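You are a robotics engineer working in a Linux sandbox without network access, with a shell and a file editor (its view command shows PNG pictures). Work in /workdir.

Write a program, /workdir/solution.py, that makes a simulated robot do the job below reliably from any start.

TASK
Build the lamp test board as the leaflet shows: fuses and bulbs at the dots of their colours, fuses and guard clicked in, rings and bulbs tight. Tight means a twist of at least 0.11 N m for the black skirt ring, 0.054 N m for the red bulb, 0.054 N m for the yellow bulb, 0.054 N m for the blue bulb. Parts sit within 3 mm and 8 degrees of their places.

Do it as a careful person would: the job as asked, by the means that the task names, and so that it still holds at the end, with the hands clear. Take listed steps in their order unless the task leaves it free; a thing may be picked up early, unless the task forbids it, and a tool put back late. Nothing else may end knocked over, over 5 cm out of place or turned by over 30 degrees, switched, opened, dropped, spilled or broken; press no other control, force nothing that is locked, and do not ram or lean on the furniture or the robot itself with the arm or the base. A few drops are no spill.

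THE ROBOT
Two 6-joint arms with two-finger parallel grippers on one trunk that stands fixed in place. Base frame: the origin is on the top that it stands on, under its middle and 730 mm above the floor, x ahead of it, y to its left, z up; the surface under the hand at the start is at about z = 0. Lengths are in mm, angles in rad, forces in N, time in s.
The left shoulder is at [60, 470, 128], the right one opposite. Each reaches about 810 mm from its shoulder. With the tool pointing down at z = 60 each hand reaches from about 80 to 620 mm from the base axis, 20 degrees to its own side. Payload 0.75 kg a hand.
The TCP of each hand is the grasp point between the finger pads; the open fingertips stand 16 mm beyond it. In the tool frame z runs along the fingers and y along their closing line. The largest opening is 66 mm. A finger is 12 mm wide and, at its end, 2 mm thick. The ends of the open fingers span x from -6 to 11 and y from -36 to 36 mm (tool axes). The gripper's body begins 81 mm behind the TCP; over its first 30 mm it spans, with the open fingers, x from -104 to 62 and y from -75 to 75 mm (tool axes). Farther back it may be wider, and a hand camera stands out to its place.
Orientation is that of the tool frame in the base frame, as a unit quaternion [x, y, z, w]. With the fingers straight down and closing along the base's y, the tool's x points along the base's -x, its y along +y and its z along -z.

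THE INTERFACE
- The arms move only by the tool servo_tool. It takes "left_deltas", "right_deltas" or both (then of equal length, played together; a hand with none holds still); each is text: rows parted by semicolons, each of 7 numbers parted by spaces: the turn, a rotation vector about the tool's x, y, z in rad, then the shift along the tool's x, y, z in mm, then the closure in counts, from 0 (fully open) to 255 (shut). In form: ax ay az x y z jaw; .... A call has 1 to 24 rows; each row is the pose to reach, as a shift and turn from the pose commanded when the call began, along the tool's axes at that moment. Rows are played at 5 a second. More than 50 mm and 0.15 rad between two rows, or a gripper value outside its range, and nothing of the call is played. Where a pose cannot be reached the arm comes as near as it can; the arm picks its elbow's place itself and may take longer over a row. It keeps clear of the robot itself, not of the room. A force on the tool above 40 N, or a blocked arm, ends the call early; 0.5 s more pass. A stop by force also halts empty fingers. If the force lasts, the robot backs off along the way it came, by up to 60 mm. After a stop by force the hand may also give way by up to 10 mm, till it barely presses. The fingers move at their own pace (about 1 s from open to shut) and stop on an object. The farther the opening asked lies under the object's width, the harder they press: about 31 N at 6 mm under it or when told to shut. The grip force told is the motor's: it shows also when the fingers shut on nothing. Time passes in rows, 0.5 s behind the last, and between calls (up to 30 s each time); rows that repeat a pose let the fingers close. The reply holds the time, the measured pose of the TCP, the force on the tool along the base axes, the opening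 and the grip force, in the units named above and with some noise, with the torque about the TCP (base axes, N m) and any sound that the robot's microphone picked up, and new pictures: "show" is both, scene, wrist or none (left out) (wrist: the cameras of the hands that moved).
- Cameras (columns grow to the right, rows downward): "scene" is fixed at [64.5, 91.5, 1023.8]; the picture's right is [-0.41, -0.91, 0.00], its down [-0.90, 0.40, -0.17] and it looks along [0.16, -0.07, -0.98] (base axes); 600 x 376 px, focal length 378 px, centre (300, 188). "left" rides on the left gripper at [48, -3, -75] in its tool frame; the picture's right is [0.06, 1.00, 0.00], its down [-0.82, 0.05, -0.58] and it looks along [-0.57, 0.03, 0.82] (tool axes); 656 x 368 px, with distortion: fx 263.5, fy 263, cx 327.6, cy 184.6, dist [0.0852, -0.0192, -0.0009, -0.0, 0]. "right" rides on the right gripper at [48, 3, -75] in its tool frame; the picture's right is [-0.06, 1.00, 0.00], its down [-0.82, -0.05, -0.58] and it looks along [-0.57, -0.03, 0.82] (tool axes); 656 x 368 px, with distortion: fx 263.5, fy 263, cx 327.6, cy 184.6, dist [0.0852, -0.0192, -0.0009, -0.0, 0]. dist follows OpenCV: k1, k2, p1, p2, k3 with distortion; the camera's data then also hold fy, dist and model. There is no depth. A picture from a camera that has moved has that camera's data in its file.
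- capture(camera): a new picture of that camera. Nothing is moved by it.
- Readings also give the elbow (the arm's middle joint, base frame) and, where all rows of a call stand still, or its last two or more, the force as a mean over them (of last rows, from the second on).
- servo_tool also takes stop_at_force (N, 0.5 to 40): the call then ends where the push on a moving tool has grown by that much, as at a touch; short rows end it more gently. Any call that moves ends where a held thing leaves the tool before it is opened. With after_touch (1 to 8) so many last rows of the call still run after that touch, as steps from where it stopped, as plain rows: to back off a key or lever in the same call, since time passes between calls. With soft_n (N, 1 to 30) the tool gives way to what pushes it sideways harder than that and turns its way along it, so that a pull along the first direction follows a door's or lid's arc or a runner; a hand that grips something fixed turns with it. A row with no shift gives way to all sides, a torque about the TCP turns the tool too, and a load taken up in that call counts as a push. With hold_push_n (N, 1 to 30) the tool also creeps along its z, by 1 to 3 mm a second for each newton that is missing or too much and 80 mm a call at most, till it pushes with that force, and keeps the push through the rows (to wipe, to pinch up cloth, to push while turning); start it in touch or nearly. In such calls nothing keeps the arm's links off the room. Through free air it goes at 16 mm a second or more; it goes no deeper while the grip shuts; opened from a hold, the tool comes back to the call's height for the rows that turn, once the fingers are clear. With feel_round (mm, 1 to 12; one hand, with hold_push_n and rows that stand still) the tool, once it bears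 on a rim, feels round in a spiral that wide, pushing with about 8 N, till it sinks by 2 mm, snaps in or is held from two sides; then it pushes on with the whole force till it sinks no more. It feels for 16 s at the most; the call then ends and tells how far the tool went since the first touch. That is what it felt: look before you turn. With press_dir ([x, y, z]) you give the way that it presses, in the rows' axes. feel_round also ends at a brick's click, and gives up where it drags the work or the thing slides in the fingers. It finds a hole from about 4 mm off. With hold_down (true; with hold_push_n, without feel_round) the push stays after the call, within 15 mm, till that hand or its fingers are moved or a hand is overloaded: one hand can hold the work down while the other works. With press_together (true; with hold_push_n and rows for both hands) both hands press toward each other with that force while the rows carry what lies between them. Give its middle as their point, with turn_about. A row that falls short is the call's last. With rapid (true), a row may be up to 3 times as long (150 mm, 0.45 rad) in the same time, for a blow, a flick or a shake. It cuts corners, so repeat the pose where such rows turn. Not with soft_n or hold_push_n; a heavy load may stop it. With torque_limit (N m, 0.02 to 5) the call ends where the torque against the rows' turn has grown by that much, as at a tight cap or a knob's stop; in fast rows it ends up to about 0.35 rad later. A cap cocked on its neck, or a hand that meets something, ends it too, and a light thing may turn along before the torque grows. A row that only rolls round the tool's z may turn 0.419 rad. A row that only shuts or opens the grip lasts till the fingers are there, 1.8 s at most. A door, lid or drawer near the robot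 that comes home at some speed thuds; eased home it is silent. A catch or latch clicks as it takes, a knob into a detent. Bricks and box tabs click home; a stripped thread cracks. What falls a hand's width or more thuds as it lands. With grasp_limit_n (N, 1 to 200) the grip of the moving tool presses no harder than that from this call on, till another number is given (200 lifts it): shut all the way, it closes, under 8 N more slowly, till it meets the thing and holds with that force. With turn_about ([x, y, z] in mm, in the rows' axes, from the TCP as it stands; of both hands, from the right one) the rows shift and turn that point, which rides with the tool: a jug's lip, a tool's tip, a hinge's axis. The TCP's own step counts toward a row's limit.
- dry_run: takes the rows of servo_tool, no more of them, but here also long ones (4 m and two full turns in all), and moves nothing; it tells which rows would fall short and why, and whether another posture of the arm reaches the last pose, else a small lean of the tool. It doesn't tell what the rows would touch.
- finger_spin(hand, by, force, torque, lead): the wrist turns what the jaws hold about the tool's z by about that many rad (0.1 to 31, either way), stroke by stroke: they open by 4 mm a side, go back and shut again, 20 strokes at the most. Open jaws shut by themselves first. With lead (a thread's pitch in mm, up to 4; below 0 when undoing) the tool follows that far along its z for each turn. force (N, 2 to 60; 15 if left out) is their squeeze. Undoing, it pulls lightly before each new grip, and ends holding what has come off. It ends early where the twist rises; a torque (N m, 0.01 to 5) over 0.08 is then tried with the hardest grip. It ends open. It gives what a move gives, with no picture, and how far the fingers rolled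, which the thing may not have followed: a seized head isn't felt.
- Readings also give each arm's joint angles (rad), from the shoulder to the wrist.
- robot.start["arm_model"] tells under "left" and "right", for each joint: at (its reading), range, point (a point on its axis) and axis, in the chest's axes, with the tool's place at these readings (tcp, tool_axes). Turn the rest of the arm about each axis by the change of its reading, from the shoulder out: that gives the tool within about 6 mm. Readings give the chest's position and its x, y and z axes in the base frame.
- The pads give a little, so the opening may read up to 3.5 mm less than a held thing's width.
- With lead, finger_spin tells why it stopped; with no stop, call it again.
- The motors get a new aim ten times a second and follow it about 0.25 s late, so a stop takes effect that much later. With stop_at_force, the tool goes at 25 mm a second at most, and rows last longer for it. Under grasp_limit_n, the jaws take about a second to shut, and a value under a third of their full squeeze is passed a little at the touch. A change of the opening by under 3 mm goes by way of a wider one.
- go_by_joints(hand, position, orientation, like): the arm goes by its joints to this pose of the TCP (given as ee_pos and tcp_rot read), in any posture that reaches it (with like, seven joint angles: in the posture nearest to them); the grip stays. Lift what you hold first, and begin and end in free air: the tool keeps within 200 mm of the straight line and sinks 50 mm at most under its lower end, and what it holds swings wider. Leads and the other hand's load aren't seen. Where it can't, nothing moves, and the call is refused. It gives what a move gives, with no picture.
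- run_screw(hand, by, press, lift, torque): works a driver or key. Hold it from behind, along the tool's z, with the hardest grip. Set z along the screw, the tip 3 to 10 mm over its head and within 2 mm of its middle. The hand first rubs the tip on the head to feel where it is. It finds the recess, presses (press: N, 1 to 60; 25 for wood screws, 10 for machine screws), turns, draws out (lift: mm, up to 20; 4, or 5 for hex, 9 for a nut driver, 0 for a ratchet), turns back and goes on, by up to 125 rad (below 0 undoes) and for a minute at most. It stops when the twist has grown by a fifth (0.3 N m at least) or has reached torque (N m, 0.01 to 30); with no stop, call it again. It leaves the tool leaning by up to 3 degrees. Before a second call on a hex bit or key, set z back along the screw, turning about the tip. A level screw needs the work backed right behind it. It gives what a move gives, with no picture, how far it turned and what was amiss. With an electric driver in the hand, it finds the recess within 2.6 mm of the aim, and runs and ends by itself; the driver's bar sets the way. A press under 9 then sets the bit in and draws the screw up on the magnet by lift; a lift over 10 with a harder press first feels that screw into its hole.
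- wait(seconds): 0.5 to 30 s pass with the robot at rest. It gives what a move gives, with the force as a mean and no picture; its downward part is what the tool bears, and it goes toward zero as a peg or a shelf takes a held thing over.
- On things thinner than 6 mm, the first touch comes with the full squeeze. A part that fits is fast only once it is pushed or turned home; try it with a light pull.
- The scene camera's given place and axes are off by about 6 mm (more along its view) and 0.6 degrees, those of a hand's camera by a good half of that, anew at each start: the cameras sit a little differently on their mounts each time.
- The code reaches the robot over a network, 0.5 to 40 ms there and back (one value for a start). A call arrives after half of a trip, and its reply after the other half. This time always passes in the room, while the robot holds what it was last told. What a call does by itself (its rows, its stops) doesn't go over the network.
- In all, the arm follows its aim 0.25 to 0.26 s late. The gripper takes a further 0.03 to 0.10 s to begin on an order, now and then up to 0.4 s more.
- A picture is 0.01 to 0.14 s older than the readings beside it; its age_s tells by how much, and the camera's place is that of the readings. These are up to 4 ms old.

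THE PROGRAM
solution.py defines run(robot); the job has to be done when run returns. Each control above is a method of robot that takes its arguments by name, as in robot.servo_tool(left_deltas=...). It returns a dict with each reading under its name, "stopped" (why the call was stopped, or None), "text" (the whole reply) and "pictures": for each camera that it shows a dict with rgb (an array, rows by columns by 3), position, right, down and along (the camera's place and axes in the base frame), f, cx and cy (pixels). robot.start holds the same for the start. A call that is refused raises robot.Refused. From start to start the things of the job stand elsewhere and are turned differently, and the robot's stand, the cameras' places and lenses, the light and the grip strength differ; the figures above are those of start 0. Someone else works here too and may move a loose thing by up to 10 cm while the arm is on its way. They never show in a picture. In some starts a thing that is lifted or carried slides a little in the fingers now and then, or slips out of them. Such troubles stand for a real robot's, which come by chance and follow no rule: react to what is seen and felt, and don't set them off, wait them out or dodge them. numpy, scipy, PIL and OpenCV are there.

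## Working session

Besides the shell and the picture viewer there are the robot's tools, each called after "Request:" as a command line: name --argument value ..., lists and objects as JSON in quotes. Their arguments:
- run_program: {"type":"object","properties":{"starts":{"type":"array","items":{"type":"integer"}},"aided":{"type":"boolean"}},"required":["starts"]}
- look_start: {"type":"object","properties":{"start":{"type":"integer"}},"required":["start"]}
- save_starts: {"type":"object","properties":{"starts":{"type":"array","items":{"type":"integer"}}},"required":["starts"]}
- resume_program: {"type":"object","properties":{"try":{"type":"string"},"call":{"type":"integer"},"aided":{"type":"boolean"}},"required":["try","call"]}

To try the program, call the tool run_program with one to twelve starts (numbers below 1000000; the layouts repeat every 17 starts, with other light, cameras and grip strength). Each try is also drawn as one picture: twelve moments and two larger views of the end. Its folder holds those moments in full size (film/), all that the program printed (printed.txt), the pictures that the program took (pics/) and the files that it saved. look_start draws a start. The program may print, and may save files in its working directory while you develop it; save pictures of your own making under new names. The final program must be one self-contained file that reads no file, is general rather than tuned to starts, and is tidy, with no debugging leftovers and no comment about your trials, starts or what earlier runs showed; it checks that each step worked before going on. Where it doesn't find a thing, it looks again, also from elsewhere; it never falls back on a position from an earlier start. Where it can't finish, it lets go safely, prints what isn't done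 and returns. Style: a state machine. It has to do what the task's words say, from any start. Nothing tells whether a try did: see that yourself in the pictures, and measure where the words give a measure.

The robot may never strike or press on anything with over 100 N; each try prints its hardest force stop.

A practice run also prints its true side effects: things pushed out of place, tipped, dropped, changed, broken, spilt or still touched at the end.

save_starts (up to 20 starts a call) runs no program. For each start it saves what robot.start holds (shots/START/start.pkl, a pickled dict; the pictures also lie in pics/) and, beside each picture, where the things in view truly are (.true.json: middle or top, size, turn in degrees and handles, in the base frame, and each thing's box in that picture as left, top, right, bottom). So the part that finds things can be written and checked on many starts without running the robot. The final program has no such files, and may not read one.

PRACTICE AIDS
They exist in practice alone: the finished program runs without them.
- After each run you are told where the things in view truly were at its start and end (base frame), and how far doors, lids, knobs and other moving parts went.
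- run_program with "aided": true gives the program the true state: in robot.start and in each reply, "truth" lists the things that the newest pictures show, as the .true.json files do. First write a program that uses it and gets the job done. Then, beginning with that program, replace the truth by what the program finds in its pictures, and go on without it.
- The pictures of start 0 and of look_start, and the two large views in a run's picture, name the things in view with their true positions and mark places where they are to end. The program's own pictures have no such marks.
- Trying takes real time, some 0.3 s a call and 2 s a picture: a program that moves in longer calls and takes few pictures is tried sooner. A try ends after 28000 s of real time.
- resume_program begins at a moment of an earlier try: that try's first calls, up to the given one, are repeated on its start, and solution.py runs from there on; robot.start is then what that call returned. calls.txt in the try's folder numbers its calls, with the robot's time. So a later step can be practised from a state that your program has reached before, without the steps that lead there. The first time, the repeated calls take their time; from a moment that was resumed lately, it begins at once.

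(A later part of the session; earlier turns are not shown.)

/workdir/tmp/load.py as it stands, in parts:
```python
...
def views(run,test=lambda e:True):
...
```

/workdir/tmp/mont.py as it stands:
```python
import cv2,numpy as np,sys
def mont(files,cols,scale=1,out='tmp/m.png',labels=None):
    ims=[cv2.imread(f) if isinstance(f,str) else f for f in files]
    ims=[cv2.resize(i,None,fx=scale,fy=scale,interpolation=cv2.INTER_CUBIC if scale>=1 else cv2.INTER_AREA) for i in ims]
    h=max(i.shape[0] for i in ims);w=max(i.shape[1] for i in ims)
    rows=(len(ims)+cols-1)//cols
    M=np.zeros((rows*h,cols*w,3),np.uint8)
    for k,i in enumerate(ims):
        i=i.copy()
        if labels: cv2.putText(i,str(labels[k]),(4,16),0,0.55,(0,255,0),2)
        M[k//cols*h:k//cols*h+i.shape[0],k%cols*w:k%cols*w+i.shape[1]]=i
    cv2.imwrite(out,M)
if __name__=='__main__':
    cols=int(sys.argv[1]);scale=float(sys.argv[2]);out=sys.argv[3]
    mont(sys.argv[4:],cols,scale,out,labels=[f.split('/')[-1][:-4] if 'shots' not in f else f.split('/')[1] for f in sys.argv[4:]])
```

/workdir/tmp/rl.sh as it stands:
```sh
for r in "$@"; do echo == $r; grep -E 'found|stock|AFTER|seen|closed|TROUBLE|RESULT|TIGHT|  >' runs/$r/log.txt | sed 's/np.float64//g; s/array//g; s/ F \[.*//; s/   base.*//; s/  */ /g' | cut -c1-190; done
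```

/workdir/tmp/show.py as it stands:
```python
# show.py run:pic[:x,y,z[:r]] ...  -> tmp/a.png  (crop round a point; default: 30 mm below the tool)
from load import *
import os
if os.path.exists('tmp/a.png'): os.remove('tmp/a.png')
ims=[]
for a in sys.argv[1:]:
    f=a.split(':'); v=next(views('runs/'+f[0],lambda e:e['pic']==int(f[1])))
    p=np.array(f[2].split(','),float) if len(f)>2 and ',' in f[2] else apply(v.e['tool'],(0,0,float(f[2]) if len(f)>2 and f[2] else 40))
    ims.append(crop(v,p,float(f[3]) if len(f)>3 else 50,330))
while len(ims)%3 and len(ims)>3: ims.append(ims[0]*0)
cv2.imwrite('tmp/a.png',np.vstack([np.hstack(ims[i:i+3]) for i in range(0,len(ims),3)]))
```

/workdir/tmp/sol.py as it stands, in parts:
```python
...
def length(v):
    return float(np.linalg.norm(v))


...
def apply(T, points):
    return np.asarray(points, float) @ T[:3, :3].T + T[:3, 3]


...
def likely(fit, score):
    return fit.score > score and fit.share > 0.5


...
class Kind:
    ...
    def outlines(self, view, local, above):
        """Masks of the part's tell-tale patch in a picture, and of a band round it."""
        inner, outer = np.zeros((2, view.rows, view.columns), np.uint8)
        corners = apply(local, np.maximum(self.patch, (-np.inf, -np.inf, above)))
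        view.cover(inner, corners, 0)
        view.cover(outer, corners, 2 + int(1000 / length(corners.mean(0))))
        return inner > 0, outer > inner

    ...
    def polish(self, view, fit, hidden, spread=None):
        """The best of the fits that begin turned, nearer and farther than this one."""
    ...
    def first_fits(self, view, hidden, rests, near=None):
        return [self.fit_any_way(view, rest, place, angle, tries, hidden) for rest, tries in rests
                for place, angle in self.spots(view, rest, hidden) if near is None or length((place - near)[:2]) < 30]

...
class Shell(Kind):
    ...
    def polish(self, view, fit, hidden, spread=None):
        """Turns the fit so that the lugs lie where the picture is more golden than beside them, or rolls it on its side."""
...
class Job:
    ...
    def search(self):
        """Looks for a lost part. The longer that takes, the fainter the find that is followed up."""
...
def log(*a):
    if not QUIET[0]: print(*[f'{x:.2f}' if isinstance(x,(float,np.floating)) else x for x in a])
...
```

Request:
run_program --starts '[120,121,122,123,124,125,127,128,129,130]' --aided true

```text
start 120: the program ran to its end; ended at 1357 s after 919 calls; force stops 0; side effects: none; picture: runs/036_start120/film.png
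truly, at the start (base frame, mm): wooden lamp base middle [312.0, 111.0, 17.0], turned -92.0 degrees; cream holder foot middle [65.0, 220.0, 12.0], turned -9.0 degrees; brass lamp shell middle [110.0, 14.0, 13.0], turned 120.0 degrees; cream holder foot middle [149.0, 148.0, 12.0], turned -139.0 degrees; brass lamp shell middle [346.0, -82.0, 13.0], turned -23.0 degrees; cream holder foot middle [344.0, 338.0, 12.0], turned 54.0 degrees; brass lamp shell middle [465.0, -209.0, 13.0], turned -158.0 degrees; black skirt ring middle [243.0, -95.0, 14.0], turned -177.0 degrees; red bulb middle [442.0, 168.0, 41.0], turned -89.0 degrees; red fuse middle [420.0, -67.0, 14.0], turned -87.0 degrees; black skirt ring middle [327.0, -172.0, 14.0], turned -87.0 degrees; yellow bulb middle [444.0, 108.0, 41.0], turned -89.0 degrees; yellow fuse middle [414.0, 32.0, 14.0], turned -87.0 degrees; black skirt ring middle [440.0, -141.0, 14.0], turned -83.0 degrees; blue bulb middle [463.0, 353.0, 37.0], turned -170.0 degrees; blue fuse middle [417.0, -17.0, 14.0], turned -87.0 degrees
truly, at the end (base frame, mm): wooden lamp base middle [312.0, 110.0, 17.0], turned -92.0 degrees; cream holder foot middle [336.0, 110.0, 31.0], turned 87.0 degrees; cream holder foot middle [332.0, 15.0, 31.0], turned -94.0 degrees; brass lamp shell middle [336.0, 110.0, 40.0], turned -96.0 degrees; cream holder foot middle [340.0, 203.0, 31.0], turned 86.0 degrees; black skirt ring middle [336.0, 110.0, 43.0], turned -92.0 degrees; red bulb middle [340.0, 203.0, 66.0], turned 86.0 degrees; red fuse middle [273.0, 162.0, 31.0], turned -92.0 degrees; black skirt ring middle [332.0, 15.0, 43.0], turned -76.0 degrees; yellow bulb middle [336.0, 110.0, 66.0], turned 87.0 degrees; yellow fuse middle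 [270.0, 112.0, 31.0], turned -92.0 degrees; black skirt ring middle [340.0, 203.0, 43.0], turned -27.0 degrees; blue bulb middle [332.0, 14.0, 66.0], turned -47.0 degrees; blue fuse middle [268.0, 62.0, 31.0], turned -92.0 degrees; clear fuse guard middle [270.0, 112.0, 30.0], turned -93.0 degrees; grey back box middle [400.0, -510.0, 13.0], turned -90.0 degrees
The lamp test board is built.

start 121: the program ran to its end; ended at 1496 s after 988 calls; force stops 0; side effects: none; picture: runs/036_start121/film.png
truly, at the start (base frame, mm): wooden lamp base middle [255.0, -80.0, 17.0], turned -90.0 degrees; cream holder foot middle [293.0, 143.0, 12.0], turned 156.0 degrees; brass lamp shell middle [42.0, -175.0, 13.0], turned 77.0 degrees; cream holder foot middle [175.0, 274.0, 12.0], turned 107.0 degrees; brass lamp shell middle [473.0, -385.0, 13.0], turned -156.0 degrees; cream holder foot middle [352.0, 284.0, 12.0], turned -166.0 degrees; brass lamp shell middle [10.0, -114.0, 13.0], turned -101.0 degrees; black skirt ring middle [237.0, -321.0, 14.0], turned 88.0 degrees; red bulb middle [406.0, 4.0, 41.0], turned -84.0 degrees; red fuse middle [396.0, -252.0, 5.0], turned -92.0 degrees; black skirt ring middle [320.0, -291.0, 14.0], turned 12.0 degrees; yellow bulb middle [413.0, -55.0, 41.0], turned -84.0 degrees; yellow fuse middle [370.0, -125.0, 14.0], turned -90.0 degrees; black skirt ring middle [366.0, -361.0, 14.0], turned 167.0 degrees; blue bulb middle [259.0, 219.0, 37.0], turned -15.0 degrees; blue fuse middle [370.0, -175.0, 14.0], turned -90.0 degrees
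truly, at the end (base frame, mm): wooden lamp base middle [255.0, -80.0, 17.0], turned -90.0 degrees; cream holder foot middle [280.0, -174.0, 31.0], turned 90.0 degrees; brass lamp shell middle [278.0, -80.0, 40.0], turned -94.0 degrees; cream holder foot middle [279.0, -80.0, 31.0], turned -91.0 degrees; brass lamp shell middle [280.0, -174.0, 40.0], turned -94.0 degrees; cream holder foot middle [279.0, 14.0, 31.0], turned 89.0 degrees; black skirt ring middle [279.0, -80.0, 43.0], turned 111.0 degrees; red bulb middle [279.0, 14.0, 66.0], turned 102.0 degrees; red fuse middle [213.0, -30.0, 31.0], turned -90.0 degrees; black skirt ring middle [279.0, 14.0, 43.0], turned 57.0 degrees; yellow bulb middle [278.0, -80.0, 66.0], turned 114.0 degrees; yellow fuse middle [213.0, -80.0, 31.0], turned -90.0 degrees; black skirt ring middle [280.0, -174.0, 43.0], turned 165.0 degrees; blue bulb middle [280.0, -174.0, 66.0], turned 104.0 degrees; blue fuse middle [213.0, -129.0, 31.0], turned -90.0 degrees; clear fuse guard middle [213.0, -80.0, 30.0], turned -90.0 degrees
The lamp test board is built.

start 122: the program ran to its end; ended at 1227 s after 803 calls; force stops 0; side effects: none; picture: runs/036_start122/film.png
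truly, at the start (base frame, mm): wooden lamp base middle [292.0, 89.0, 17.0], turned -93.0 degrees; cream holder foot middle [231.0, 358.0, 12.0], turned 122.0 degrees; brass lamp shell middle [161.0, 16.0, 13.0], turned 13.0 degrees; cream holder foot middle [157.0, 222.0, 12.0], turned 171.0 degrees; brass lamp shell middle [163.0, -73.0, 13.0], turned -178.0 degrees; cream holder foot middle [428.0, 374.0, 12.0], turned -62.0 degrees; brass lamp shell middle [350.0, -196.0, 13.0], turned 49.0 degrees; black skirt ring middle [265.0, -132.0, 14.0], turned 14.0 degrees; red bulb middle [461.0, 194.0, 41.0], turned -80.0 degrees; red fuse middle [424.0, -63.0, 14.0], turned -82.0 degrees; black skirt ring middle [345.0, -131.0, 14.0], turned -89.0 degrees; yellow bulb middle [472.0, 135.0, 41.0], turned -80.0 degrees; yellow fuse middle [410.0, 36.0, 14.0], turned -82.0 degrees; black skirt ring middle [416.0, -140.0, 14.0], turned -83.0 degrees; blue bulb middle [451.0, 253.0, 41.0], turned -80.0 degrees; blue fuse middle [417.0, -13.0, 14.0], turned -82.0 degrees
truly, at the end (base frame, mm): wooden lamp base middle [293.0, 89.0, 17.0], turned -93.0 degrees; cream holder foot middle [316.0, 88.0, 31.0], turned 85.0 degrees; cream holder foot middle [311.0, -7.0, 31.0], turned -94.0 degrees; cream holder foot middle [322.0, 182.0, 31.0], turned -93.0 degrees; black skirt ring middle [316.0, 88.0, 43.0], turned 19.0 degrees; red bulb middle [322.0, 183.0, 66.0], turned 99.0 degrees; red fuse middle [254.0, 141.0, 31.0], turned -93.0 degrees; black skirt ring middle [322.0, 182.0, 43.0], turned -39.0 degrees; yellow bulb middle [316.0, 88.0, 66.0], turned 94.0 degrees; yellow fuse middle [251.0, 91.0, 31.0], turned -93.0 degrees; black skirt ring middle [311.0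, -7.0, 43.0], turned -65.0 degrees; blue bulb middle [310.0, -7.0, 66.0], turned 65.0 degrees; blue fuse middle [248.0, 42.0, 31.0], turned -93.0 degrees; clear fuse guard middle [251.0, 91.0, 30.0], turned -94.0 degrees; grey back box middle [400.0, -510.0, 13.0], turned -90.0 degrees; grey dimmer module middle [335.0, -330.0, 14.0], turned -90.0 degrees
The lamp test board is built.

start 123: the program ran to its end; ended at 1215 s after 810 calls; force stops 0; side effects: none; picture: runs/036_start123/film.png
truly, at the start (base frame, mm): wooden lamp base middle [305.0, 70.0, 17.0], turned -90.0 degrees; cream holder foot middle [482.0, 328.0, 12.0], turned -69.0 degrees; brass lamp shell middle [134.0, 5.0, 13.0], turned -162.0 degrees; cream holder foot middle [500.0, 115.0, 12.0], turned -88.0 degrees; brass lamp shell middle [188.0, -173.0, 13.0], turned 120.0 degrees; cream holder foot middle [353.0, 267.0, 12.0], turned -76.0 degrees; brass lamp shell middle [189.0, -24.0, 13.0], turned 165.0 degrees; black skirt ring middle [62.0, -92.0, 14.0], turned -94.0 degrees; red bulb middle [436.0, 167.0, 41.0], turned -92.0 degrees; red fuse middle [402.0, -59.0, 14.0], turned -92.0 degrees; black skirt ring middle [330.0, -156.0, 14.0], turned 6.0 degrees; yellow bulb middle [434.0, 107.0, 41.0], turned -92.0 degrees; yellow fuse middle [404.0, 41.0, 14.0], turned -92.0 degrees; black skirt ring middle [413.0, -172.0, 14.0], turned -100.0 degrees; blue bulb middle [438.0, 227.0, 41.0], turned -92.0 degrees; blue fuse middle [403.0, -9.0, 14.0], turned -92.0 degrees
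truly, at the end (base frame, mm): wooden lamp base middle [305.0, 69.0, 17.0], turned -90.0 degrees; cream holder foot middle [329.0, 164.0, 31.0], turned -91.0 degrees; cream holder foot middle [329.0, -26.0, 31.0], turned -92.0 degrees; cream holder foot middle [329.0, 70.0, 31.0], turned -91.0 degrees; black skirt ring middle [329.0, 164.0, 43.0], turned -50.0 degrees; red bulb middle [329.0, 164.0, 66.0], turned 98.0 degrees; red fuse middle [263.0, 120.0, 31.0], turned -90.0 degrees; black skirt ring middle [329.0, 70.0, 43.0], turned 18.0 degrees; yellow bulb middle [328.0, 70.0, 66.0], turned 73.0 degrees; yellow fuse middle [263.0, 69.0, 31.0], turned -90.0 degrees; black skirt ring middle [329.0, -26.0, 43.0], turned -87.0 degrees; blue bulb middle [328.0, -26.0, 66.0], turned 56.0 degrees; blue fuse middle [263.0, 19.0, 31.0], turned -90.0 degrees; clear fuse guard middle [263.0, 69.0, 30.0], turned -90.0 degrees; grey back box middle [400.0, -510.0, 13.0], turned -90.0 degrees; grey dimmer module middle [335.0, -330.0, 14.0], turned -90.0 degrees
The lamp test board is built.

start 124: the program ran to its end; ended at 1315 s after 890 calls; force stops 0; side effects: none; picture: runs/036_start124/film.png
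truly, at the start (base frame, mm): wooden lamp base middle [316.0, 17.0, 17.0], turned -90.0 degrees; cream holder foot middle [353.0, 219.0, 12.0], turned -148.0 degrees; brass lamp shell middle [115.0, 3.0, 13.0], turned -39.0 degrees; cream holder foot middle [376.0, 353.0, 12.0], turned -86.0 degrees; brass lamp shell middle [204.0, 38.0, 13.0], turned -1.0 degrees; cream holder foot middle [470.0, 307.0, 12.0], turned 73.0 degrees; brass lamp shell middle [343.0, -259.0, 13.0], turned -153.0 degrees; black skirt ring middle [106.0, -139.0, 14.0], turned -122.0 degrees; red bulb middle [442.0, 137.0, 41.0], turned -100.0 degrees; red fuse middle [425.0, -112.0, 14.0], turned -86.0 degrees; black skirt ring middle [234.0, -215.0, 14.0], turned -119.0 degrees; yellow bulb middle [432.0, 77.0, 41.0], turned -100.0 degrees; yellow fuse middle [418.0, -12.0, 14.0], turned -86.0 degrees; black skirt ring middle [463.0, -185.0, 14.0], turned -129.0 degrees; blue bulb middle [453.0, 196.0, 41.0], turned -100.0 degrees; blue fuse middle [421.0, -62.0, 14.0], turned -86.0 degrees
truly, at the end (base frame, mm): wooden lamp base middle [316.0, 16.0, 17.0], turned -90.0 degrees; cream holder foot middle [340.0, -78.0, 31.0], turned 89.0 degrees; brass lamp shell middle [340.0, 16.0, 40.0], turned -94.0 degrees; cream holder foot middle [340.0, 112.0, 31.0], turned -91.0 degrees; cream holder foot middle [340.0, 16.0, 31.0], turned 89.0 degrees; brass lamp shell middle [340.0, -78.0, 40.0], turned -94.0 degrees; black skirt ring middle [340.0, 112.0, 43.0], turned -96.0 degrees; red bulb middle [339.0, 112.0, 66.0], turned 76.0 degrees; red fuse middle [274.0, 66.0, 31.0], turned -90.0 degrees; black skirt ring middle [340.0, -78.0, 43.0], turned -111.0 degrees; yellow bulb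 middle [340.0, 16.0, 66.0], turned 64.0 degrees; yellow fuse middle [274.0, 17.0, 31.0], turned -90.0 degrees; black skirt ring middle [340.0, 16.0, 43.0], turned -105.0 degrees; blue bulb middle [340.0, -78.0, 66.0], turned 39.0 degrees; blue fuse middle [274.0, -33.0, 31.0], turned -90.0 degrees; clear fuse guard middle [274.0, 16.0, 30.0], turned -90.0 degrees
The lamp test board is built.

start 125: the program ran to its end; ended at 1330 s after 874 calls; force stops 0; side effects: none; picture: runs/036_start125/film.png
truly, at the start (base frame, mm): wooden lamp base middle [208.0, 84.0, 17.0], turned 95.0 degrees; cream holder foot middle [133.0, 345.0, 12.0], turned 97.0 degrees; brass lamp shell middle [54.0, -217.0, 13.0], turned 19.0 degrees; cream holder foot middle [340.0, 382.0, 12.0], turned 165.0 degrees; brass lamp shell middle [109.0, -286.0, 13.0], turned -21.0 degrees; cream holder foot middle [394.0, 299.0, 12.0], turned -82.0 degrees; brass lamp shell middle [420.0, -299.0, 13.0], turned 151.0 degrees; black skirt ring middle [168.0, -121.0, 14.0], turned -47.0 degrees; red bulb middle [334.0, 166.0, 41.0], turned -88.0 degrees; red fuse middle [278.0, -233.0, 5.0], turned 26.0 degrees; black skirt ring middle [190.0, -210.0, 14.0], turned -97.0 degrees; yellow bulb middle [336.0, 106.0, 41.0], turned -88.0 degrees; yellow fuse middle [357.0, -2.0, 5.0], turned -103.0 degrees; black skirt ring middle [342.0, -251.0, 14.0], turned -72.0 degrees; blue bulb middle [332.0, 226.0, 41.0], turned -88.0 degrees; blue fuse middle [321.0, -27.0, 14.0], turned -92.0 degrees
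truly, at the end (base frame, mm): wooden lamp base middle [209.0, 84.0, 17.0], turned 95.0 degrees; cream holder foot middle [185.0, 82.0, 31.0], turned 95.0 degrees; brass lamp shell middle [177.0, 176.0, 40.0], turned 91.0 degrees; cream holder foot middle [176.0, 176.0, 31.0], turned 94.0 degrees; brass lamp shell middle [193.0, -13.0, 40.0], turned 92.0 degrees; cream holder foot middle [194.0, -13.0, 31.0], turned -86.0 degrees; black skirt ring middle [176.0, 176.0, 43.0], turned -34.0 degrees; red bulb middle [193.0, -13.0, 66.0], turned 63.0 degrees; red fuse middle [255.0, 38.0, 31.0], turned 95.0 degrees; black skirt ring middle [185.0, 82.0, 43.0], turned -76.0 degrees; yellow bulb middle [186.0, 82.0, 66.0], turned 68.0 degrees; yellow fuse middle [251.0, 87.0, 31.0], turned -85.0 degrees; black skirt ring middle [194.0, -13.0, 43.0], turned -29.0 degrees; blue bulb middle [177.0, 176.0, 66.0], turned 65.0 degrees; blue fuse middle [246.0, 137.0, 31.0], turned -85.0 degrees; clear fuse guard middle [251.0, 88.0, 30.0], turned -85.0 degrees
The lamp test board is built.

start 127: the program ran to its end; ended at 1384 s after 893 calls; force stops 0; side effects: none; picture: runs/036_start127/film.png
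truly, at the start (base frame, mm): wooden lamp base middle [257.0, -131.0, 17.0], turned -90.0 degrees; cream holder foot middle [117.0, -56.0, 12.0], turned 5.0 degrees; brass lamp shell middle [363.0, -284.0, 13.0], turned -143.0 degrees; cream holder foot middle [197.0, 184.0, 12.0], turned 166.0 degrees; brass lamp shell middle [80.0, -299.0, 13.0], turned -166.0 degrees; cream holder foot middle [398.0, 146.0, 12.0], turned 128.0 degrees; brass lamp shell middle [147.0, -159.0, 13.0], turned -18.0 degrees; black skirt ring middle [63.0, -174.0, 14.0], turned -41.0 degrees; red bulb middle [302.0, 124.0, 41.0], turned -83.0 degrees; red fuse middle [368.0, -184.0, 14.0], turned -100.0 degrees; black skirt ring middle [283.0, -333.0, 14.0], turned -40.0 degrees; yellow bulb middle [310.0, 65.0, 41.0], turned -83.0 degrees; yellow fuse middle [385.0, -85.0, 14.0], turned -100.0 degrees; black skirt ring middle [359.0, -357.0, 14.0], turned 174.0 degrees; blue bulb middle [294.0, 184.0, 41.0], turned -83.0 degrees; blue fuse middle [376.0, -135.0, 14.0], turned -100.0 degrees
truly, at the end (base frame, mm): wooden lamp base middle [259.0, -127.0, 17.0], turned -90.0 degrees; cream holder foot middle [283.0, -222.0, 31.0], turned -91.0 degrees; brass lamp shell middle [283.0, -126.0, 40.0], turned -94.0 degrees; cream holder foot middle [283.0, -126.0, 31.0], turned 89.0 degrees; cream holder foot middle [282.0, -31.0, 31.0], turned 89.0 degrees; black skirt ring middle [282.0, -31.0, 43.0], turned -73.0 degrees; red bulb middle [283.0, -31.0, 66.0], turned 93.0 degrees; red fuse middle [217.0, -76.0, 31.0], turned -90.0 degrees; black skirt ring middle [283.0, -126.0, 43.0], turned -57.0 degrees; yellow bulb middle [283.0, -126.0, 66.0], turned 36.0 degrees; yellow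 fuse middle [217.0, -126.0, 31.0], turned -90.0 degrees; black skirt ring middle [283.0, -222.0, 43.0], turned -173.0 degrees; blue bulb middle [284.0, -222.0, 66.0], turned 30.0 degrees; blue fuse middle [217.0, -176.0, 31.0], turned -90.0 degrees; clear fuse guard middle [217.0, -127.0, 30.0], turned -89.0 degrees; grey dimmer module middle [285.0, -480.0, 14.0], turned -90.0 degrees
The lamp test board is built.

start 128: the program ran to its end; ended at 1565 s after 1040 calls; force stops 0; side effects: none; picture: runs/036_start128/film.png
truly, at the start (base frame, mm): wooden lamp base middle [305.0, 70.0, 17.0], turned -90.0 degrees; cream holder foot middle [221.0, 380.0, 12.0], turned 25.0 degrees; brass lamp shell middle [175.0, 60.0, 13.0], turned 115.0 degrees; cream holder foot middle [184.0, 168.0, 12.0], turned -158.0 degrees; brass lamp shell middle [157.0, -30.0, 13.0], turned -53.0 degrees; cream holder foot middle [311.0, 344.0, 12.0], turned 86.0 degrees; brass lamp shell middle [124.0, -93.0, 13.0], turned 40.0 degrees; black skirt ring middle [259.0, -175.0, 14.0], turned -65.0 degrees; red bulb middle [479.0, 166.0, 41.0], turned -88.0 degrees; red fuse middle [417.0, -69.0, 14.0], turned -92.0 degrees; black skirt ring middle [335.0, -153.0, 14.0], turned -73.0 degrees; yellow bulb middle [481.0, 106.0, 41.0], turned -88.0 degrees; yellow fuse middle [398.0, 38.0, 5.0], turned 101.0 degrees; black skirt ring middle [401.0, -144.0, 14.0], turned -93.0 degrees; blue bulb middle [378.0, 404.0, 37.0], turned 93.0 degrees; blue fuse middle [418.0, -19.0, 14.0], turned -92.0 degrees
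truly, at the end (base frame, mm): wooden lamp base middle [304.0, 69.0, 17.0], turned -90.0 degrees; cream holder foot middle [328.0, 164.0, 31.0], turned 89.0 degrees; cream holder foot middle [329.0, -26.0, 31.0], turned -91.0 degrees; cream holder foot middle [329.0, 69.0, 31.0], turned 89.0 degrees; brass lamp shell middle [329.0, -26.0, 40.0], turned -93.0 degrees; black skirt ring middle [329.0, -26.0, 43.0], turned -143.0 degrees; red bulb middle [328.0, 165.0, 66.0], turned 73.0 degrees; red fuse middle [262.0, 119.0, 32.0], turned -90.0 degrees; black skirt ring middle [329.0, 69.0, 43.0], turned -67.0 degrees; yellow bulb middle [328.0, 69.0, 66.0], turned 74.0 degrees; yellow fuse middle [262.0, 69.0, 31.0], turned 90.0 degrees; black skirt ring middle [328.0, 164.0, 43.0], turned -41.0 degrees; blue bulb middle [329.0, -26.0, 66.0], turned -133.0 degrees; blue fuse middle [263.0, 18.0, 31.0], turned -90.0 degrees; clear fuse guard middle [262.0, 69.0, 30.0], turned 91.0 degrees; grey back box middle [400.0, -510.0, 13.0], turned -90.0 degrees
The lamp test board is built.

start 129: the program ran to its end; ended at 1120 s after 574 calls; force stops 0; side effects: none; picture: runs/036_start129/film.png
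truly, at the start (base frame, mm): wooden lamp base middle [289.0, -15.0, 17.0], turned -90.0 degrees; cream holder foot middle [432.0, 267.0, 12.0], turned 18.0 degrees; brass lamp shell middle [170.0, -99.0, 13.0], turned -125.0 degrees; cream holder foot middle [315.0, 196.0, 12.0], turned -44.0 degrees; brass lamp shell middle [470.0, -261.0, 13.0], turned 56.0 degrees; cream holder foot middle [252.0, 315.0, 12.0], turned -117.0 degrees; brass lamp shell middle [489.0, 104.0, 13.0], turned 116.0 degrees; black skirt ring middle [88.0, -211.0, 14.0], turned -116.0 degrees; red bulb middle [421.0, 65.0, 41.0], turned -92.0 degrees; red fuse middle [416.0, -201.0, 14.0], turned -92.0 degrees; black skirt ring middle [288.0, -279.0, 14.0], turned -62.0 degrees; yellow bulb middle [419.0, 5.0, 41.0], turned -92.0 degrees; yellow fuse middle [419.0, -102.0, 14.0], turned -92.0 degrees; black skirt ring middle [395.0, -301.0, 14.0], turned 0.0 degrees; blue bulb middle [423.0, 125.0, 41.0], turned -92.0 degrees; blue fuse middle [417.0, -151.0, 14.0], turned -92.0 degrees
truly, at the end (base frame, mm): wooden lamp base middle [290.0, -15.0, 17.0], turned -90.0 degrees; cream holder foot middle [314.0, -14.0, 31.0], turned -90.0 degrees; brass lamp shell middle [314.0, -14.0, 40.0], turned -90.0 degrees; cream holder foot middle [314.0, -110.0, 31.0], turned -90.0 degrees; brass lamp shell middle [309.0, -210.0, 13.0], turned -172.0 degrees; cream holder foot middle [314.0, 80.0, 31.0], turned -91.0 degrees; brass lamp shell middle [315.0, 80.0, 40.0], turned 85.0 degrees; black skirt ring middle [88.0, -211.0, 14.0], turned -116.0 degrees; red bulb middle [422.0, 65.0, 41.0], turned -92.0 degrees; red fuse middle [248.0, 36.0, 31.0], turned -90.0 degrees; black skirt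 ring middle [288.0, -279.0, 14.0], turned -62.0 degrees; yellow bulb middle [419.0, 5.0, 41.0], turned -92.0 degrees; yellow fuse middle [248.0, -15.0, 31.0], turned -90.0 degrees; black skirt ring middle [395.0, -301.0, 14.0], turned 0.0 degrees; blue bulb middle [423.0, 124.0, 41.0], turned -94.0 degrees; blue fuse middle [248.0, -64.0, 31.0], turned -90.0 degrees
Not done: brass shell at the blue dot, black ring at the red dot, black ring at the yellow dot, black ring at the blue dot, red bulb at the red dot, yellow bulb at the yellow dot, blue bulb at the blue dot

start 130: the program ran to its end; ended at 1079 s after 554 calls; force stops 0; side effects: none; picture: runs/036_start130/film.png
truly, at the start (base frame, mm): wooden lamp base middle [248.0, -1.0, 17.0], turned -89.0 degrees; cream holder foot middle [397.0, 356.0, 12.0], turned 151.0 degrees; brass lamp shell middle [122.0, -49.0, 13.0], turned 68.0 degrees; cream holder foot middle [262.0, 262.0, 12.0], turned 87.0 degrees; brass lamp shell middle [461.0, -261.0, 13.0], turned -43.0 degrees; cream holder foot middle [207.0, 396.0, 12.0], turned 55.0 degrees; brass lamp shell middle [358.0, -266.0, 13.0], turned -115.0 degrees; black skirt ring middle [31.0, -97.0, 14.0], turned -95.0 degrees; red bulb middle [385.0, 171.0, 41.0], turned -104.0 degrees; red fuse middle [362.0, -118.0, 14.0], turned -87.0 degrees; black skirt ring middle [268.0, -232.0, 14.0], turned 114.0 degrees; yellow bulb middle [370.0, 113.0, 41.0], turned -104.0 degrees; yellow fuse middle [420.0, -42.0, 5.0], turned 107.0 degrees; black skirt ring middle [438.0, -193.0, 14.0], turned -88.0 degrees; blue bulb middle [409.0, 270.0, 37.0], turned 93.0 degrees; blue fuse middle [360.0, -68.0, 14.0], turned -87.0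 degrees
truly, at the end (base frame, mm): wooden lamp base middle [248.0, -1.0, 17.0], turned -89.0 degrees; cream holder foot middle [271.0, -1.0, 31.0], turned 91.0 degrees; brass lamp shell middle [271.0, -2.0, 40.0], turned 91.0 degrees; cream holder foot middle [275.0, -95.0, 31.0], turned 91.0 degrees; brass lamp shell middle [393.0, -266.0, 13.0], turned -76.0 degrees; cream holder foot middle [270.0, 94.0, 31.0], turned 91.0 degrees; brass lamp shell middle [275.0, -95.0, 40.0], turned -90.0 degrees; black skirt ring middle [31.0, -97.0, 14.0], turned -95.0 degrees; red bulb middle [385.0, 171.0, 41.0], turned -104.0 degrees; red fuse middle [205.0, 48.0, 31.0], turned -89.0 degrees; black skirt ring middle [268.0, -232.0, 14.0], turned 114.0 degrees; yellow bulb middle [370.0, 113.0, 41.0], turned -104.0 degrees; yellow fuse middle [206.0, -1.0, 31.0], turned 91.0 degrees; black skirt ring middle [438.0, -193.0, 14.0], turned -88.0 degrees; blue bulb middle [409.0, 270.0, 37.0], turned 93.0 degrees; blue fuse middle [207.0, -51.0, 31.0], turned -89.0 degrees
Not done: brass shell at the red dot, black ring at the red dot, black ring at the yellow dot, black ring at the blue dot, red bulb at the red dot, yellow bulb at the yellow dot, blue bulb at the blue dot
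```

```bash
cd /workdir; grep -c DROP runs/036*/log.txt | tr '\n' ' '; for r in 036_start129 036_start130; do echo == $r; n=$(grep -n 'DROP brass' runs/$r/log.txt | head -1 | cut -d: -f1); tail -n +$n runs/$r/log.txt | grep -E 'DROP|stock|AFTER|seen|closed|TROUBLE|RESULT|TIGHT|  >' | sed 's/np.float64//g; s/array//g; s/ F \[.*//; s/   base.*//; s/  */ /g; s/AFTER SEARCH \[[^]]*\]//; s/\.0,/,/g' | cut -c1-150; done
```

```text
runs/036_start120/log.txt:6 runs/036_start121/log.txt:10 runs/036_start122/log.txt:4 runs/036_start123/log.txt:3 runs/036_start124/log.txt:6 runs/036_start125/log.txt:7 runs/036_start127/log.txt:5 runs/036_start128/log.txt:7 runs/036_start129/log.txt:6 runs/036_start130/log.txt:4 == 036_start129
[338 p59 508s] DROP brass shell row 2 of 13 low 59.82 [ 466. -266.04 91.26]
[339 p59 509s] TROUBLE provoked
[344 p60 516s] stock brass shell 0.70 (-3,-5,-1;-1) 90.43
[344 p60 516s]  [([170, -99, 13.0], 0), ([498, -253, 15.0], 90)]
[348 p61 528s] seen 0.83 1.00 [ -1.5 -0.7 2.5 1.1 -0.2 -179.5] (-1,-1,-1;-0) 0.38
[353 p61 533s] closed [0.3 0.43 0.62] w 28.00 20.60
[355 p61 536s] DROP brass shell row 5 of 11 low 63.88 [206.26 -82.17 97.69]
[356 p61 538s] TROUBLE provoked
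[361 p62 545s] stock brass shell 0.79 (-2,-1,-1;-1) 0.09
[361 p62 545s]  [([169, -99, 13.0], 0), ([498, -253, 15.0], 90)]
[365 p63 555s] seen 0.79 1.00 [-0.3 -1. 0.1 0.6 0.1 -0.4] (-2,-2,-1;-2) 0.55
[369 p63 560s] closed [ 0.18 0.16 -1.54] w 28.00 21.50
[387 p65 581s] RESULT brass shell at the yellow dot 0.90 [-0.4 0.18 -0.72] [-1.33 -0.4 0.01]
[393 p66 593s] seen 0.86 1.00 [ 0.4 -1.2 -0.6 -0.5 -0.1 -1.3] (0,-5,-2;1) 0.44
[397 p66 597s] closed [-0.34 -0.95 0.22] w 28.20 21.10
[414 p68 619s] RESULT brass shell at the red dot 0.93 [ 0.42 0.84 -0.76] [-0.46 0.05 -0. ]
[419 p69 627s] seen 0.77 1.00 [ 0.4 0.3 25.7 179.8 0.3 -0.4] (-4,-5,-1;-2) 89.30
[423 p69 632s] closed [ 0.65 0.37 -0.53] w 28.20 21.40
[439 p71 653s] seen 0.82 1.00 [ 3.5 2.7 25.4 -179.8 -2.2 -0.3] (-2,-3,-0;-2) 179.76
[443 p72 659s] seen 0.61 0.96 [-0.2 9.1 -3.9 1.3 -0.8 38.1] (-1,-12,4;-40) 178.38
[447 p73 666s] seen 0.47 1.00 [ -5.8 -6.3 12.6 -2.2 -1. -43. ] (-3,-3,-9;3) 178.32
[454 p76 695s] stock brass shell 0.66 (none at [ 352. -153. 12.]) 92.45
[454 p76 695s]  [([314, -14, 40.0], 0), ([309, -210, 13.0], 180), ([315, 80, 40.0], 0)]
[459 p77 710s] seen 0.52 1.00 [ 0. 0.6 0.4 -0.3 0.1 21.5] (none at [ 352. -154. 11.]) 92.52
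[463 p78 714s] seen 0.26 1.00 [ 0.4 -0.1 3.2 -0.4 0.1 43. ] (none at [ 349. -154. 11.]) 92.51
[474 p82 759s] stock brass shell 0.62 (none at [418. 116. -1.]) 11.20
[474 p82 759s]  [([314, -14, 40.0], 0), ([309, -210, 13.0], 180), ([315, 80, 40.0], 0)]
[478 p83 768s] seen 0.09 1.00 [-2.8 -9. -7.8 -1.4 4.1 93.8] (none at [411. 121. -10.]) 8.85
[485 p86 799s] stock brass shell 0.73 (none at [431. -87. 15.]) 89.97
[485 p86 799s]  [([314, -14, 40.0], 0), ([309, -210, 13.0], 180), ([315, 80, 40.0], 0)]
[490 p87 814s] seen 0.00 0.93 [ 1.6 -4.9 0.7 -3.3 -3.1 -42.9] (none at [430. -81. 15.]) 89.96
[492 p88 819s] stock brass shell 0.80 (none at [ 424. -109. 24.]) 98.29
[492 p88 819s]  [([314, -14, 40.0], 0), ([309, -210, 13.0], 180), ([315, 80, 40.0], 0)]
[496 p89 831s] seen 0.23 0.83 [ 2.5 0.5 2.5 6.1 -1.1 -20.5] (none at [ 422. -110. 22.]) 98.39
[498 p90 835s] stock brass shell 0.79 (none at [ 423. -157. 22.]) 99.55
[498 p90 835s]  [([314, -14, 40.0], 0), ([309, -210, 13.0], 180), ([315, 80, 40.0], 0)]
[502 p91 848s] seen 0.23 0.90 [ 0.9 1.4 0. 1.5 0.2 11.1] (none at [ 423. -158. 21.]) 99.74
[514 p96 900s] stock brass shell 0.68 (none at [426. 69. 15.]) 90.71
[514 p96 900s]  [([314, -14, 40.0], 0), ([309, -210, 13.0], 180), ([315, 80, 40.0], 0)]
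[519 p97 917s] seen 0.00 1.00 [ 0.9 3.4 -0.3 -1.6 -0.3 -43. ] (none at [426. 65. 15.]) 90.68
[530 p101 965s] stock brass shell 0.61 (none at [420. 96. 34.]) 90.82
[530 p101 965s]  [([314, -14, 40.0], 0), ([309, -210, 13.0], 180), ([315, 80, 40.0], 0)]
[534 p102 973s] seen 0.55 0.68 [ 4.6 5.2 29. 170.6 -49.4 -1.8] (none at [391. 89. 34.]) 89.21
[538 p103 976s] seen 0.39 1.00 [ -1.5 -1.6 20.3 -171. 32.3 -5.7] (none at [396. 91. 34.]) 89.24
[545 p106 1008s] stock brass shell 0.65 (none at [ 403. -195. 14.]) 90.02
[545 p106 1008s]  [([314, -14, 40.0], 0), ([309, -210, 13.0], 180), ([315, 80, 40.0], 0)]
[552 p107 1031s] seen 0.00 0.00 [ 0.1 -0.9 27.6 167.3 -65.8 0.2] (none at [ 430. -198. 14.]) 89.98
[567 p113 1095s] stock brass shell 0.60 (none at [423. 53. 15.]) 89.98
[567 p113 1095s]  [([314, -14, 40.0], 0), ([309, -210, 13.0], 180), ([315, 80, 40.0], 0)]
[573 p114 1114s] seen 0.82 0.07 [ 3.7 11.2 24.5 178.9 16.7 -1. ] (none at [428. 27. 15.]) 89.62
== 036_start130
[363 p64 526s] DROP brass shell row 2 of 16 low 59.65 [ 457.42 -258.59 92.48]
[364 p64 528s] TROUBLE provoked
[379 p69 579s] stock brass shell 0.68 (none at [344. -2. 14.]) 89.97
[379 p69 579s]  [([122, -49, 13.0], 0), ([393, -266, 13.0], 180), ([275, -94, 40.0], 0)]
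[385 p70 595s] seen 0.81 1.00 [ -3.1 1.7 1.7 1.4 -0.5 -179.2] (-3,2,-2;0) 0.00
[389 p70 599s] closed [0.01 0.85 0.46] w 27.80 33.40
[408 p73 622s] RESULT brass shell at the yellow dot 0.93 [ 0.89 -1.2 0.58] [-0.44 0.46 -0. ]
[413 p75 638s] stock brass shell 0.70 (none at [374. -93. 34.]) 90.08
[413 p75 638s]  [([271, -2, 40.0], 0), ([275, -95, 40.0], 0)]
[418 p76 652s] seen 0.00 0.85 [ -0.3 -1.6 22. 168.5 -48.6 5.3] (none at [352. -92. 35.]) 89.91
[420 p77 657s] stock brass shell 0.71 (none at [ 372. -118. -3.]) 95.89
[420 p77 657s]  [([271, -2, 40.0], 0), ([275, -95, 40.0], 0)]
[425 p79 680s] stock brass shell 0.71 (none at [366. -2. 14.]) 90.04
[425 p79 680s]  [([271, -2, 40.0], 0), ([275, -95, 40.0], 0)]
[431 p80 696s] seen 0.35 1.00 [ 3.9 6.8 0.7 0.4 -0.3 -32.1] (none at [366. -10. 13.]) 89.76
[433 p81 700s] stock brass shell 0.71 (none at [339. -65. 21.]) 81.76
[433 p81 700s]  [([271, -2, 40.0], 0), ([275, -95, 40.0], 0)]
[438 p82 711s] seen 0.62 1.00 [ 0.4 0.1 0.4 -0.2 0.3 21.6] (none at [340. -65. 21.]) 81.70
[444 p82 718s] closed [3.57 1.66 0.3 ] w 0.00 22.60
[444 p82 718s] TROUBLE the fingers missed the brass shell
[451 p83 729s] seen 0.24 1.00 [ -1.6 -5.7 4.7 -2.4 1.4 -43.6] (none at [345. -69. 19.]) 81.86
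[454 p84 736s] stock brass shell 0.72 (none at [ 345. -116. -7.]) 89.79
[454 p84 736s]  [([271, -2, 40.0], 0), ([275, -95, 40.0], 0)]
[459 p86 759s] stock brass shell 0.69 (none at [393. 208. 15.]) 90.38
[459 p86 759s]  [([271, -2, 40.0], 0), ([275, -95, 40.0], 0)]
[463 p87 772s] seen 0.23 0.22 [ -0.3 5.2 -5.4 10.3 2. -21.4] (none at [397. 201. 15.]) 90.39
[475 p92 827s] stock brass shell 0.67 (none at [ 376. -109. 15.]) 89.98
[475 p92 827s]  [([271, -2, 40.0], 0), ([275, -95, 40.0], 0)]
[481 p93 846s] seen 0.81 1.00 [-1.6 3.5 7.3 4.6 0.1 21.5] (none at [ 369. -114. 16.]) 90.03
[486 p94 849s] seen 0.69 1.00 [ -0.4 0. 1.9 0. 0.1 -42.9] (none at [ 367. -114. 16.]) 90.08
[490 p94 854s] closed [ 0.03 0.33 -0.62] w 33.00 33.00
[495 p95 866s] > servo_tool stopped in row 3 (right hand): the held thing left the tool; the commanded pose is now the measured one
[495 p95 866s] TROUBLE the right arm stopped: stopped in row 3 (right hand): the held thing left the tool; the commanded pose is now the measured one
[502 p97 884s] stock brass shell 0.71 (none at [ 127. -125. 14.]) 89.99
[502 p97 884s]  [([271, -2, 40.0], 0), ([275, -95, 40.0], 0)]
[507 p98 900s] seen 0.64 1.00 [ 0.3 -6.3 0.6 -22.9 -2.2 -10.6] (none at [ 125. -131. 14.]) 89.96
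[513 p99 911s] seen 0.32 1.00 [ -1.6 0.5 25.3 172.6 -32.6 0.9] (none at [ 151. -131. 16.]) 89.84
[520 p102 944s] stock brass shell 0.72 (-2,1,-1;8) 179.96
[520 p102 944s]  [([271, -2, 40.0], 0), ([393, -266, 13.0], 180), ([275, -95, 40.0], 0)]
[524 p103 956s] seen 0.38 1.00 [ 1.6 -1.2 5. 0.3 0. 5.1] (-4,2,-6;3) 179.70
[538 p109 1014s] stock brass shell 0.66 (none at [169. -36. 15.]) 90.00
[538 p109 1014s]  [([271, -2, 40.0], 0), ([393, -266, 13.0], 180), ([275, -95, 40.0], 0)]
[543 p110 1026s] seen 0.07 0.26 [ 0.3 -2.5 -0.4 2.8 -0.3 10.8] (none at [171. -34. 14.]) 89.99
[553 p114 1072s] stock brass shell 0.76 (none at [401. 238. 15.]) 89.48
[553 p114 1072s]  [([271, -2, 40.0], 0), ([393, -266, 13.0], 180), ([275, -95, 40.0], 0)]
```

```bash
cd /workdir && python3 tmp/show.py 036_start129:71:307,-213,13:35 036_start129:72:307,-213,13:35 036_start129:73:307,-213,13:35 036_start130:103:391,-265,13:35 036_start130:93:360,-114,15:35 036_start129:77:352,-154,13:35
```

```text
(no output)
```

View /workdir/tmp/a.png

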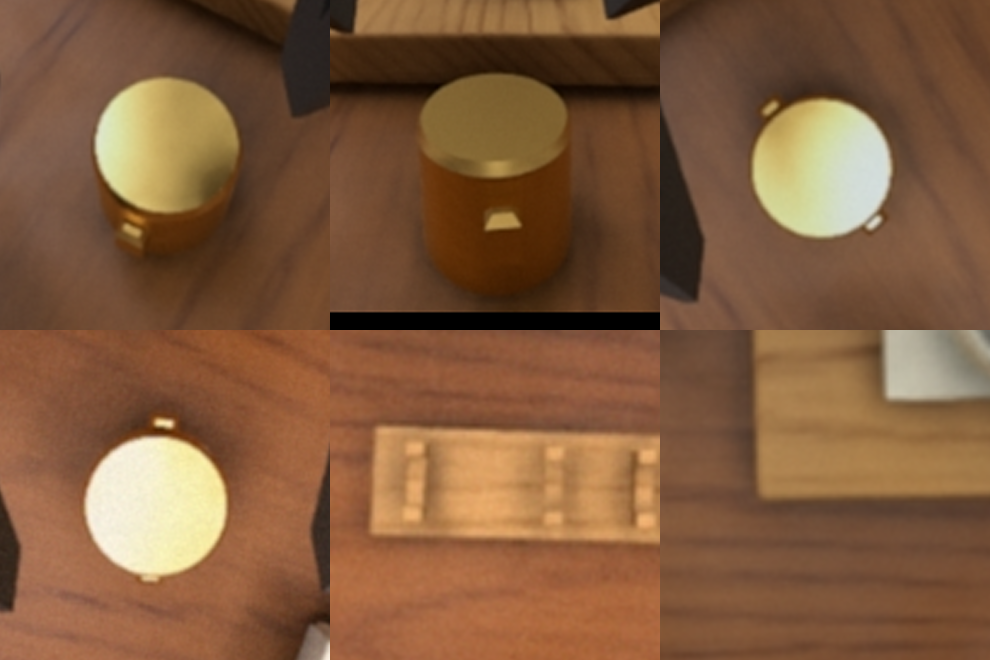

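```bash
cd /workdir && grep -n "glare" src/b_view.py; cat > tmp/sh.py <<'EOF'
from load import *
import re
k=Shell(); T=[];F=[]
for run in ['runs/036_start129','runs/036_start130','runs/033_start112','runs/034_start111','runs/028_start104','runs/028_start113']:
    L=open(run+'/log.txt').read().split('\n'); ps=[int(re.search(r' p(\d+)',l)[1]) for l in L if 'stock brass' in l or ' seen ' in l]
    n=0
    for v in views(run,lambda e:e['pic'] in ps and any('shell' in t['name'] and t['tilt']>40 for t in e['truth'])):
        n+=1
        if n>12: break
        for f in k.first_fits(v,v.hidden,k.spills[1:]):
            if not likely(f,.4): continue
            f=k.polish(v,f,v.hidden)
            if f.score<.55: continue
            i,o=k.outlines(v,f.local,-np.inf); x=cv2.blur(v.rgb[...,1].astype(np.float32),(3,3))[cv2.erode(i.astype(np.uint8),np.ones((5,5)))>0]
            c=apply(f.pose,k.waist); t=[t for t in v.e['truth'] if 'shell' in t['name'] and length((c-t['centre'])[:2])<25]
            if t and not 45<t[0]['tilt']<135: continue
            (T if t else F).append((round(f.score,2),round(float(x.std()/x.mean()),2),round(float((np.percentile(x,92)-np.median(x))/np.median(x)),2)))
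print('true',[tuple(map(float,t)) for t in T]); print('false',sorted([tuple(map(float,t)) for t in F],key=lambda t:t[1]))
EOF
timeout 570 python3 tmp/sh.py
```

```text
28:        self.glare, self.cues = smooth.max(2) > 240, {}
true [(0.81, 0.35, 0.36), (0.58, 0.45, 1.49), (0.82, 0.46, 0.84), (0.8, 0.51, 0.99), (0.58, 0.37, 0.75), (0.84, 0.37, 0.59), (0.8, 0.5, 1.7), (0.78, 0.44, 0.52), (0.87, 0.4, 0.48), (0.84, 0.53, 1.01), (0.72, 0.41, 0.61), (0.9, 0.34, 0.42), (0.7, 0.36, 0.39), (0.66, 0.3, 0.28), (0.8, 0.44, 0.45), (0.67, 0.33, 0.47), (0.82, 0.41, 0.43), (0.72, 0.35, 0.44)]
false [(0.55, 0.03, 0.04), (0.61, 0.03, 0.05), (0.59, 0.03, 0.02), (0.68, 0.04, 0.03), (0.63, 0.05, 0.03), (0.62, 0.05, 0.04), (0.63, 0.06, 0.05), (0.59, 0.06, 0.05), (0.63, 0.06, 0.06), (0.64, 0.06, 0.03), (0.65, 0.06, 0.09), (0.55, 0.07, 0.04), (0.65, 0.07, 0.05), (0.67, 0.07, 0.08), (0.6, 0.08, 0.07), (0.64, 0.08, 0.05), (0.62, 0.08, 0.07), (0.66, 0.09, 0.05), (0.66, 0.1, 0.16), (0.56, 0.1, 0.04), (0.55, 0.1, 0.17), (0.64, 0.1, 0.17), (0.75, 0.11, 0.09), (0.64, 0.12, 0.08), (0.6, 0.12, 0.1), (0.73, 0.12, 0.09), (0.78, 0.12, 0.1), (0.6, 0.13, 0.18), (0.62, 0.13, 0.07), (0.72, 0.13, 0.09), (0.78, 0.13, 0.09), (0.71, 0.13, 0.1), (0.76, 0.14, 0.08), (0.61, 0.14, 0.11), (0.57, 0.14, 0.14), (0.72, 0.14, 0.08), (0.68, 0.14, 0.12), (0.61, 0.14, 0.04), (0.57, 0.14, 0.09), (0.64, 0.14, 0.09), (0.62, 0.14, 0.1), (0.59, 0.14, 0.08), (0.71, 0.15, 0.1), (0.8, 0.15, 0.1), (0.62, 0.15, 0.37), (0.67, 0.15, 0.25), (0.61, 0.15, 0.13), (0.66, 0.15, 0.08), (0.79, 0.16, 0.09), (0.56, 0.16, 0.12), (0.57, 0.16, 0.12), (0.74, 0.17, 0.09), (0.73, 0.17, 0.09), (0.87, 0.17, 0.13), (0.56, 0.17, 0.36), (0.67, 0.17, 0.14), (0.73, 0.18, 0.1), (0.83, 0.18, 0.28), (0.75, 0.18, 0.11), (0.66, 0.19, 0.14), (0.69, 0.19, 0.11), (0.72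, 0.19, 0.1), (0.75, 0.19, 0.09), (0.74, 0.2, 0.1), (0.7, 0.2, 0.12), (0.61, 0.2, 0.12), (0.69, 0.2, 0.13), (0.73, 0.2, 0.11), (0.74, 0.2, 0.1), (0.68, 0.21, 0.14), (0.61, 0.21, 0.04), (0.7, 0.21, 0.11), (0.71, 0.21, 0.1), (0.68, 0.22, 0.1), (0.77, 0.22, 0.13), (0.76, 0.22, 0.11), (0.65, 0.22, 0.39), (0.63, 0.23, 0.13), (0.56, 0.25, 0.2), (0.67, 0.25, 0.13), (0.78, 0.26, 0.14), (0.62, 0.26, 0.33), (0.63, 0.27, 0.35), (0.6, 0.27, 0.15), (0.78, 0.27, 0.16), (0.62, 0.27, 0.06), (0.67, 0.27, 0.05), (0.55, 0.31, 0.44), (0.66, 0.31, 0.07), (0.67, 0.33, 0.08), (0.69, 0.33, 0.08), (0.71, 0.35, 0.74), (0.87, 0.36, 0.12), (0.68, 0.36, 1.02), (0.59, 0.36, 0.71), (0.72, 0.37, 0.8), (0.74, 0.39, 0.28), (0.58, 0.41, 0.74), (0.65, 0.41, 0.43), (0.66, 0.42, 0.49), (0.83, 0.43, 0.92), (0.59, 0.43, 0.91), (0.64, 0.44, 0.16), (0.72, 0.46, 0.9), (0.6, 0.49, 0.98), (0.66, 0.49, 0.22), (0.65, 0.55, 1.88)]
```

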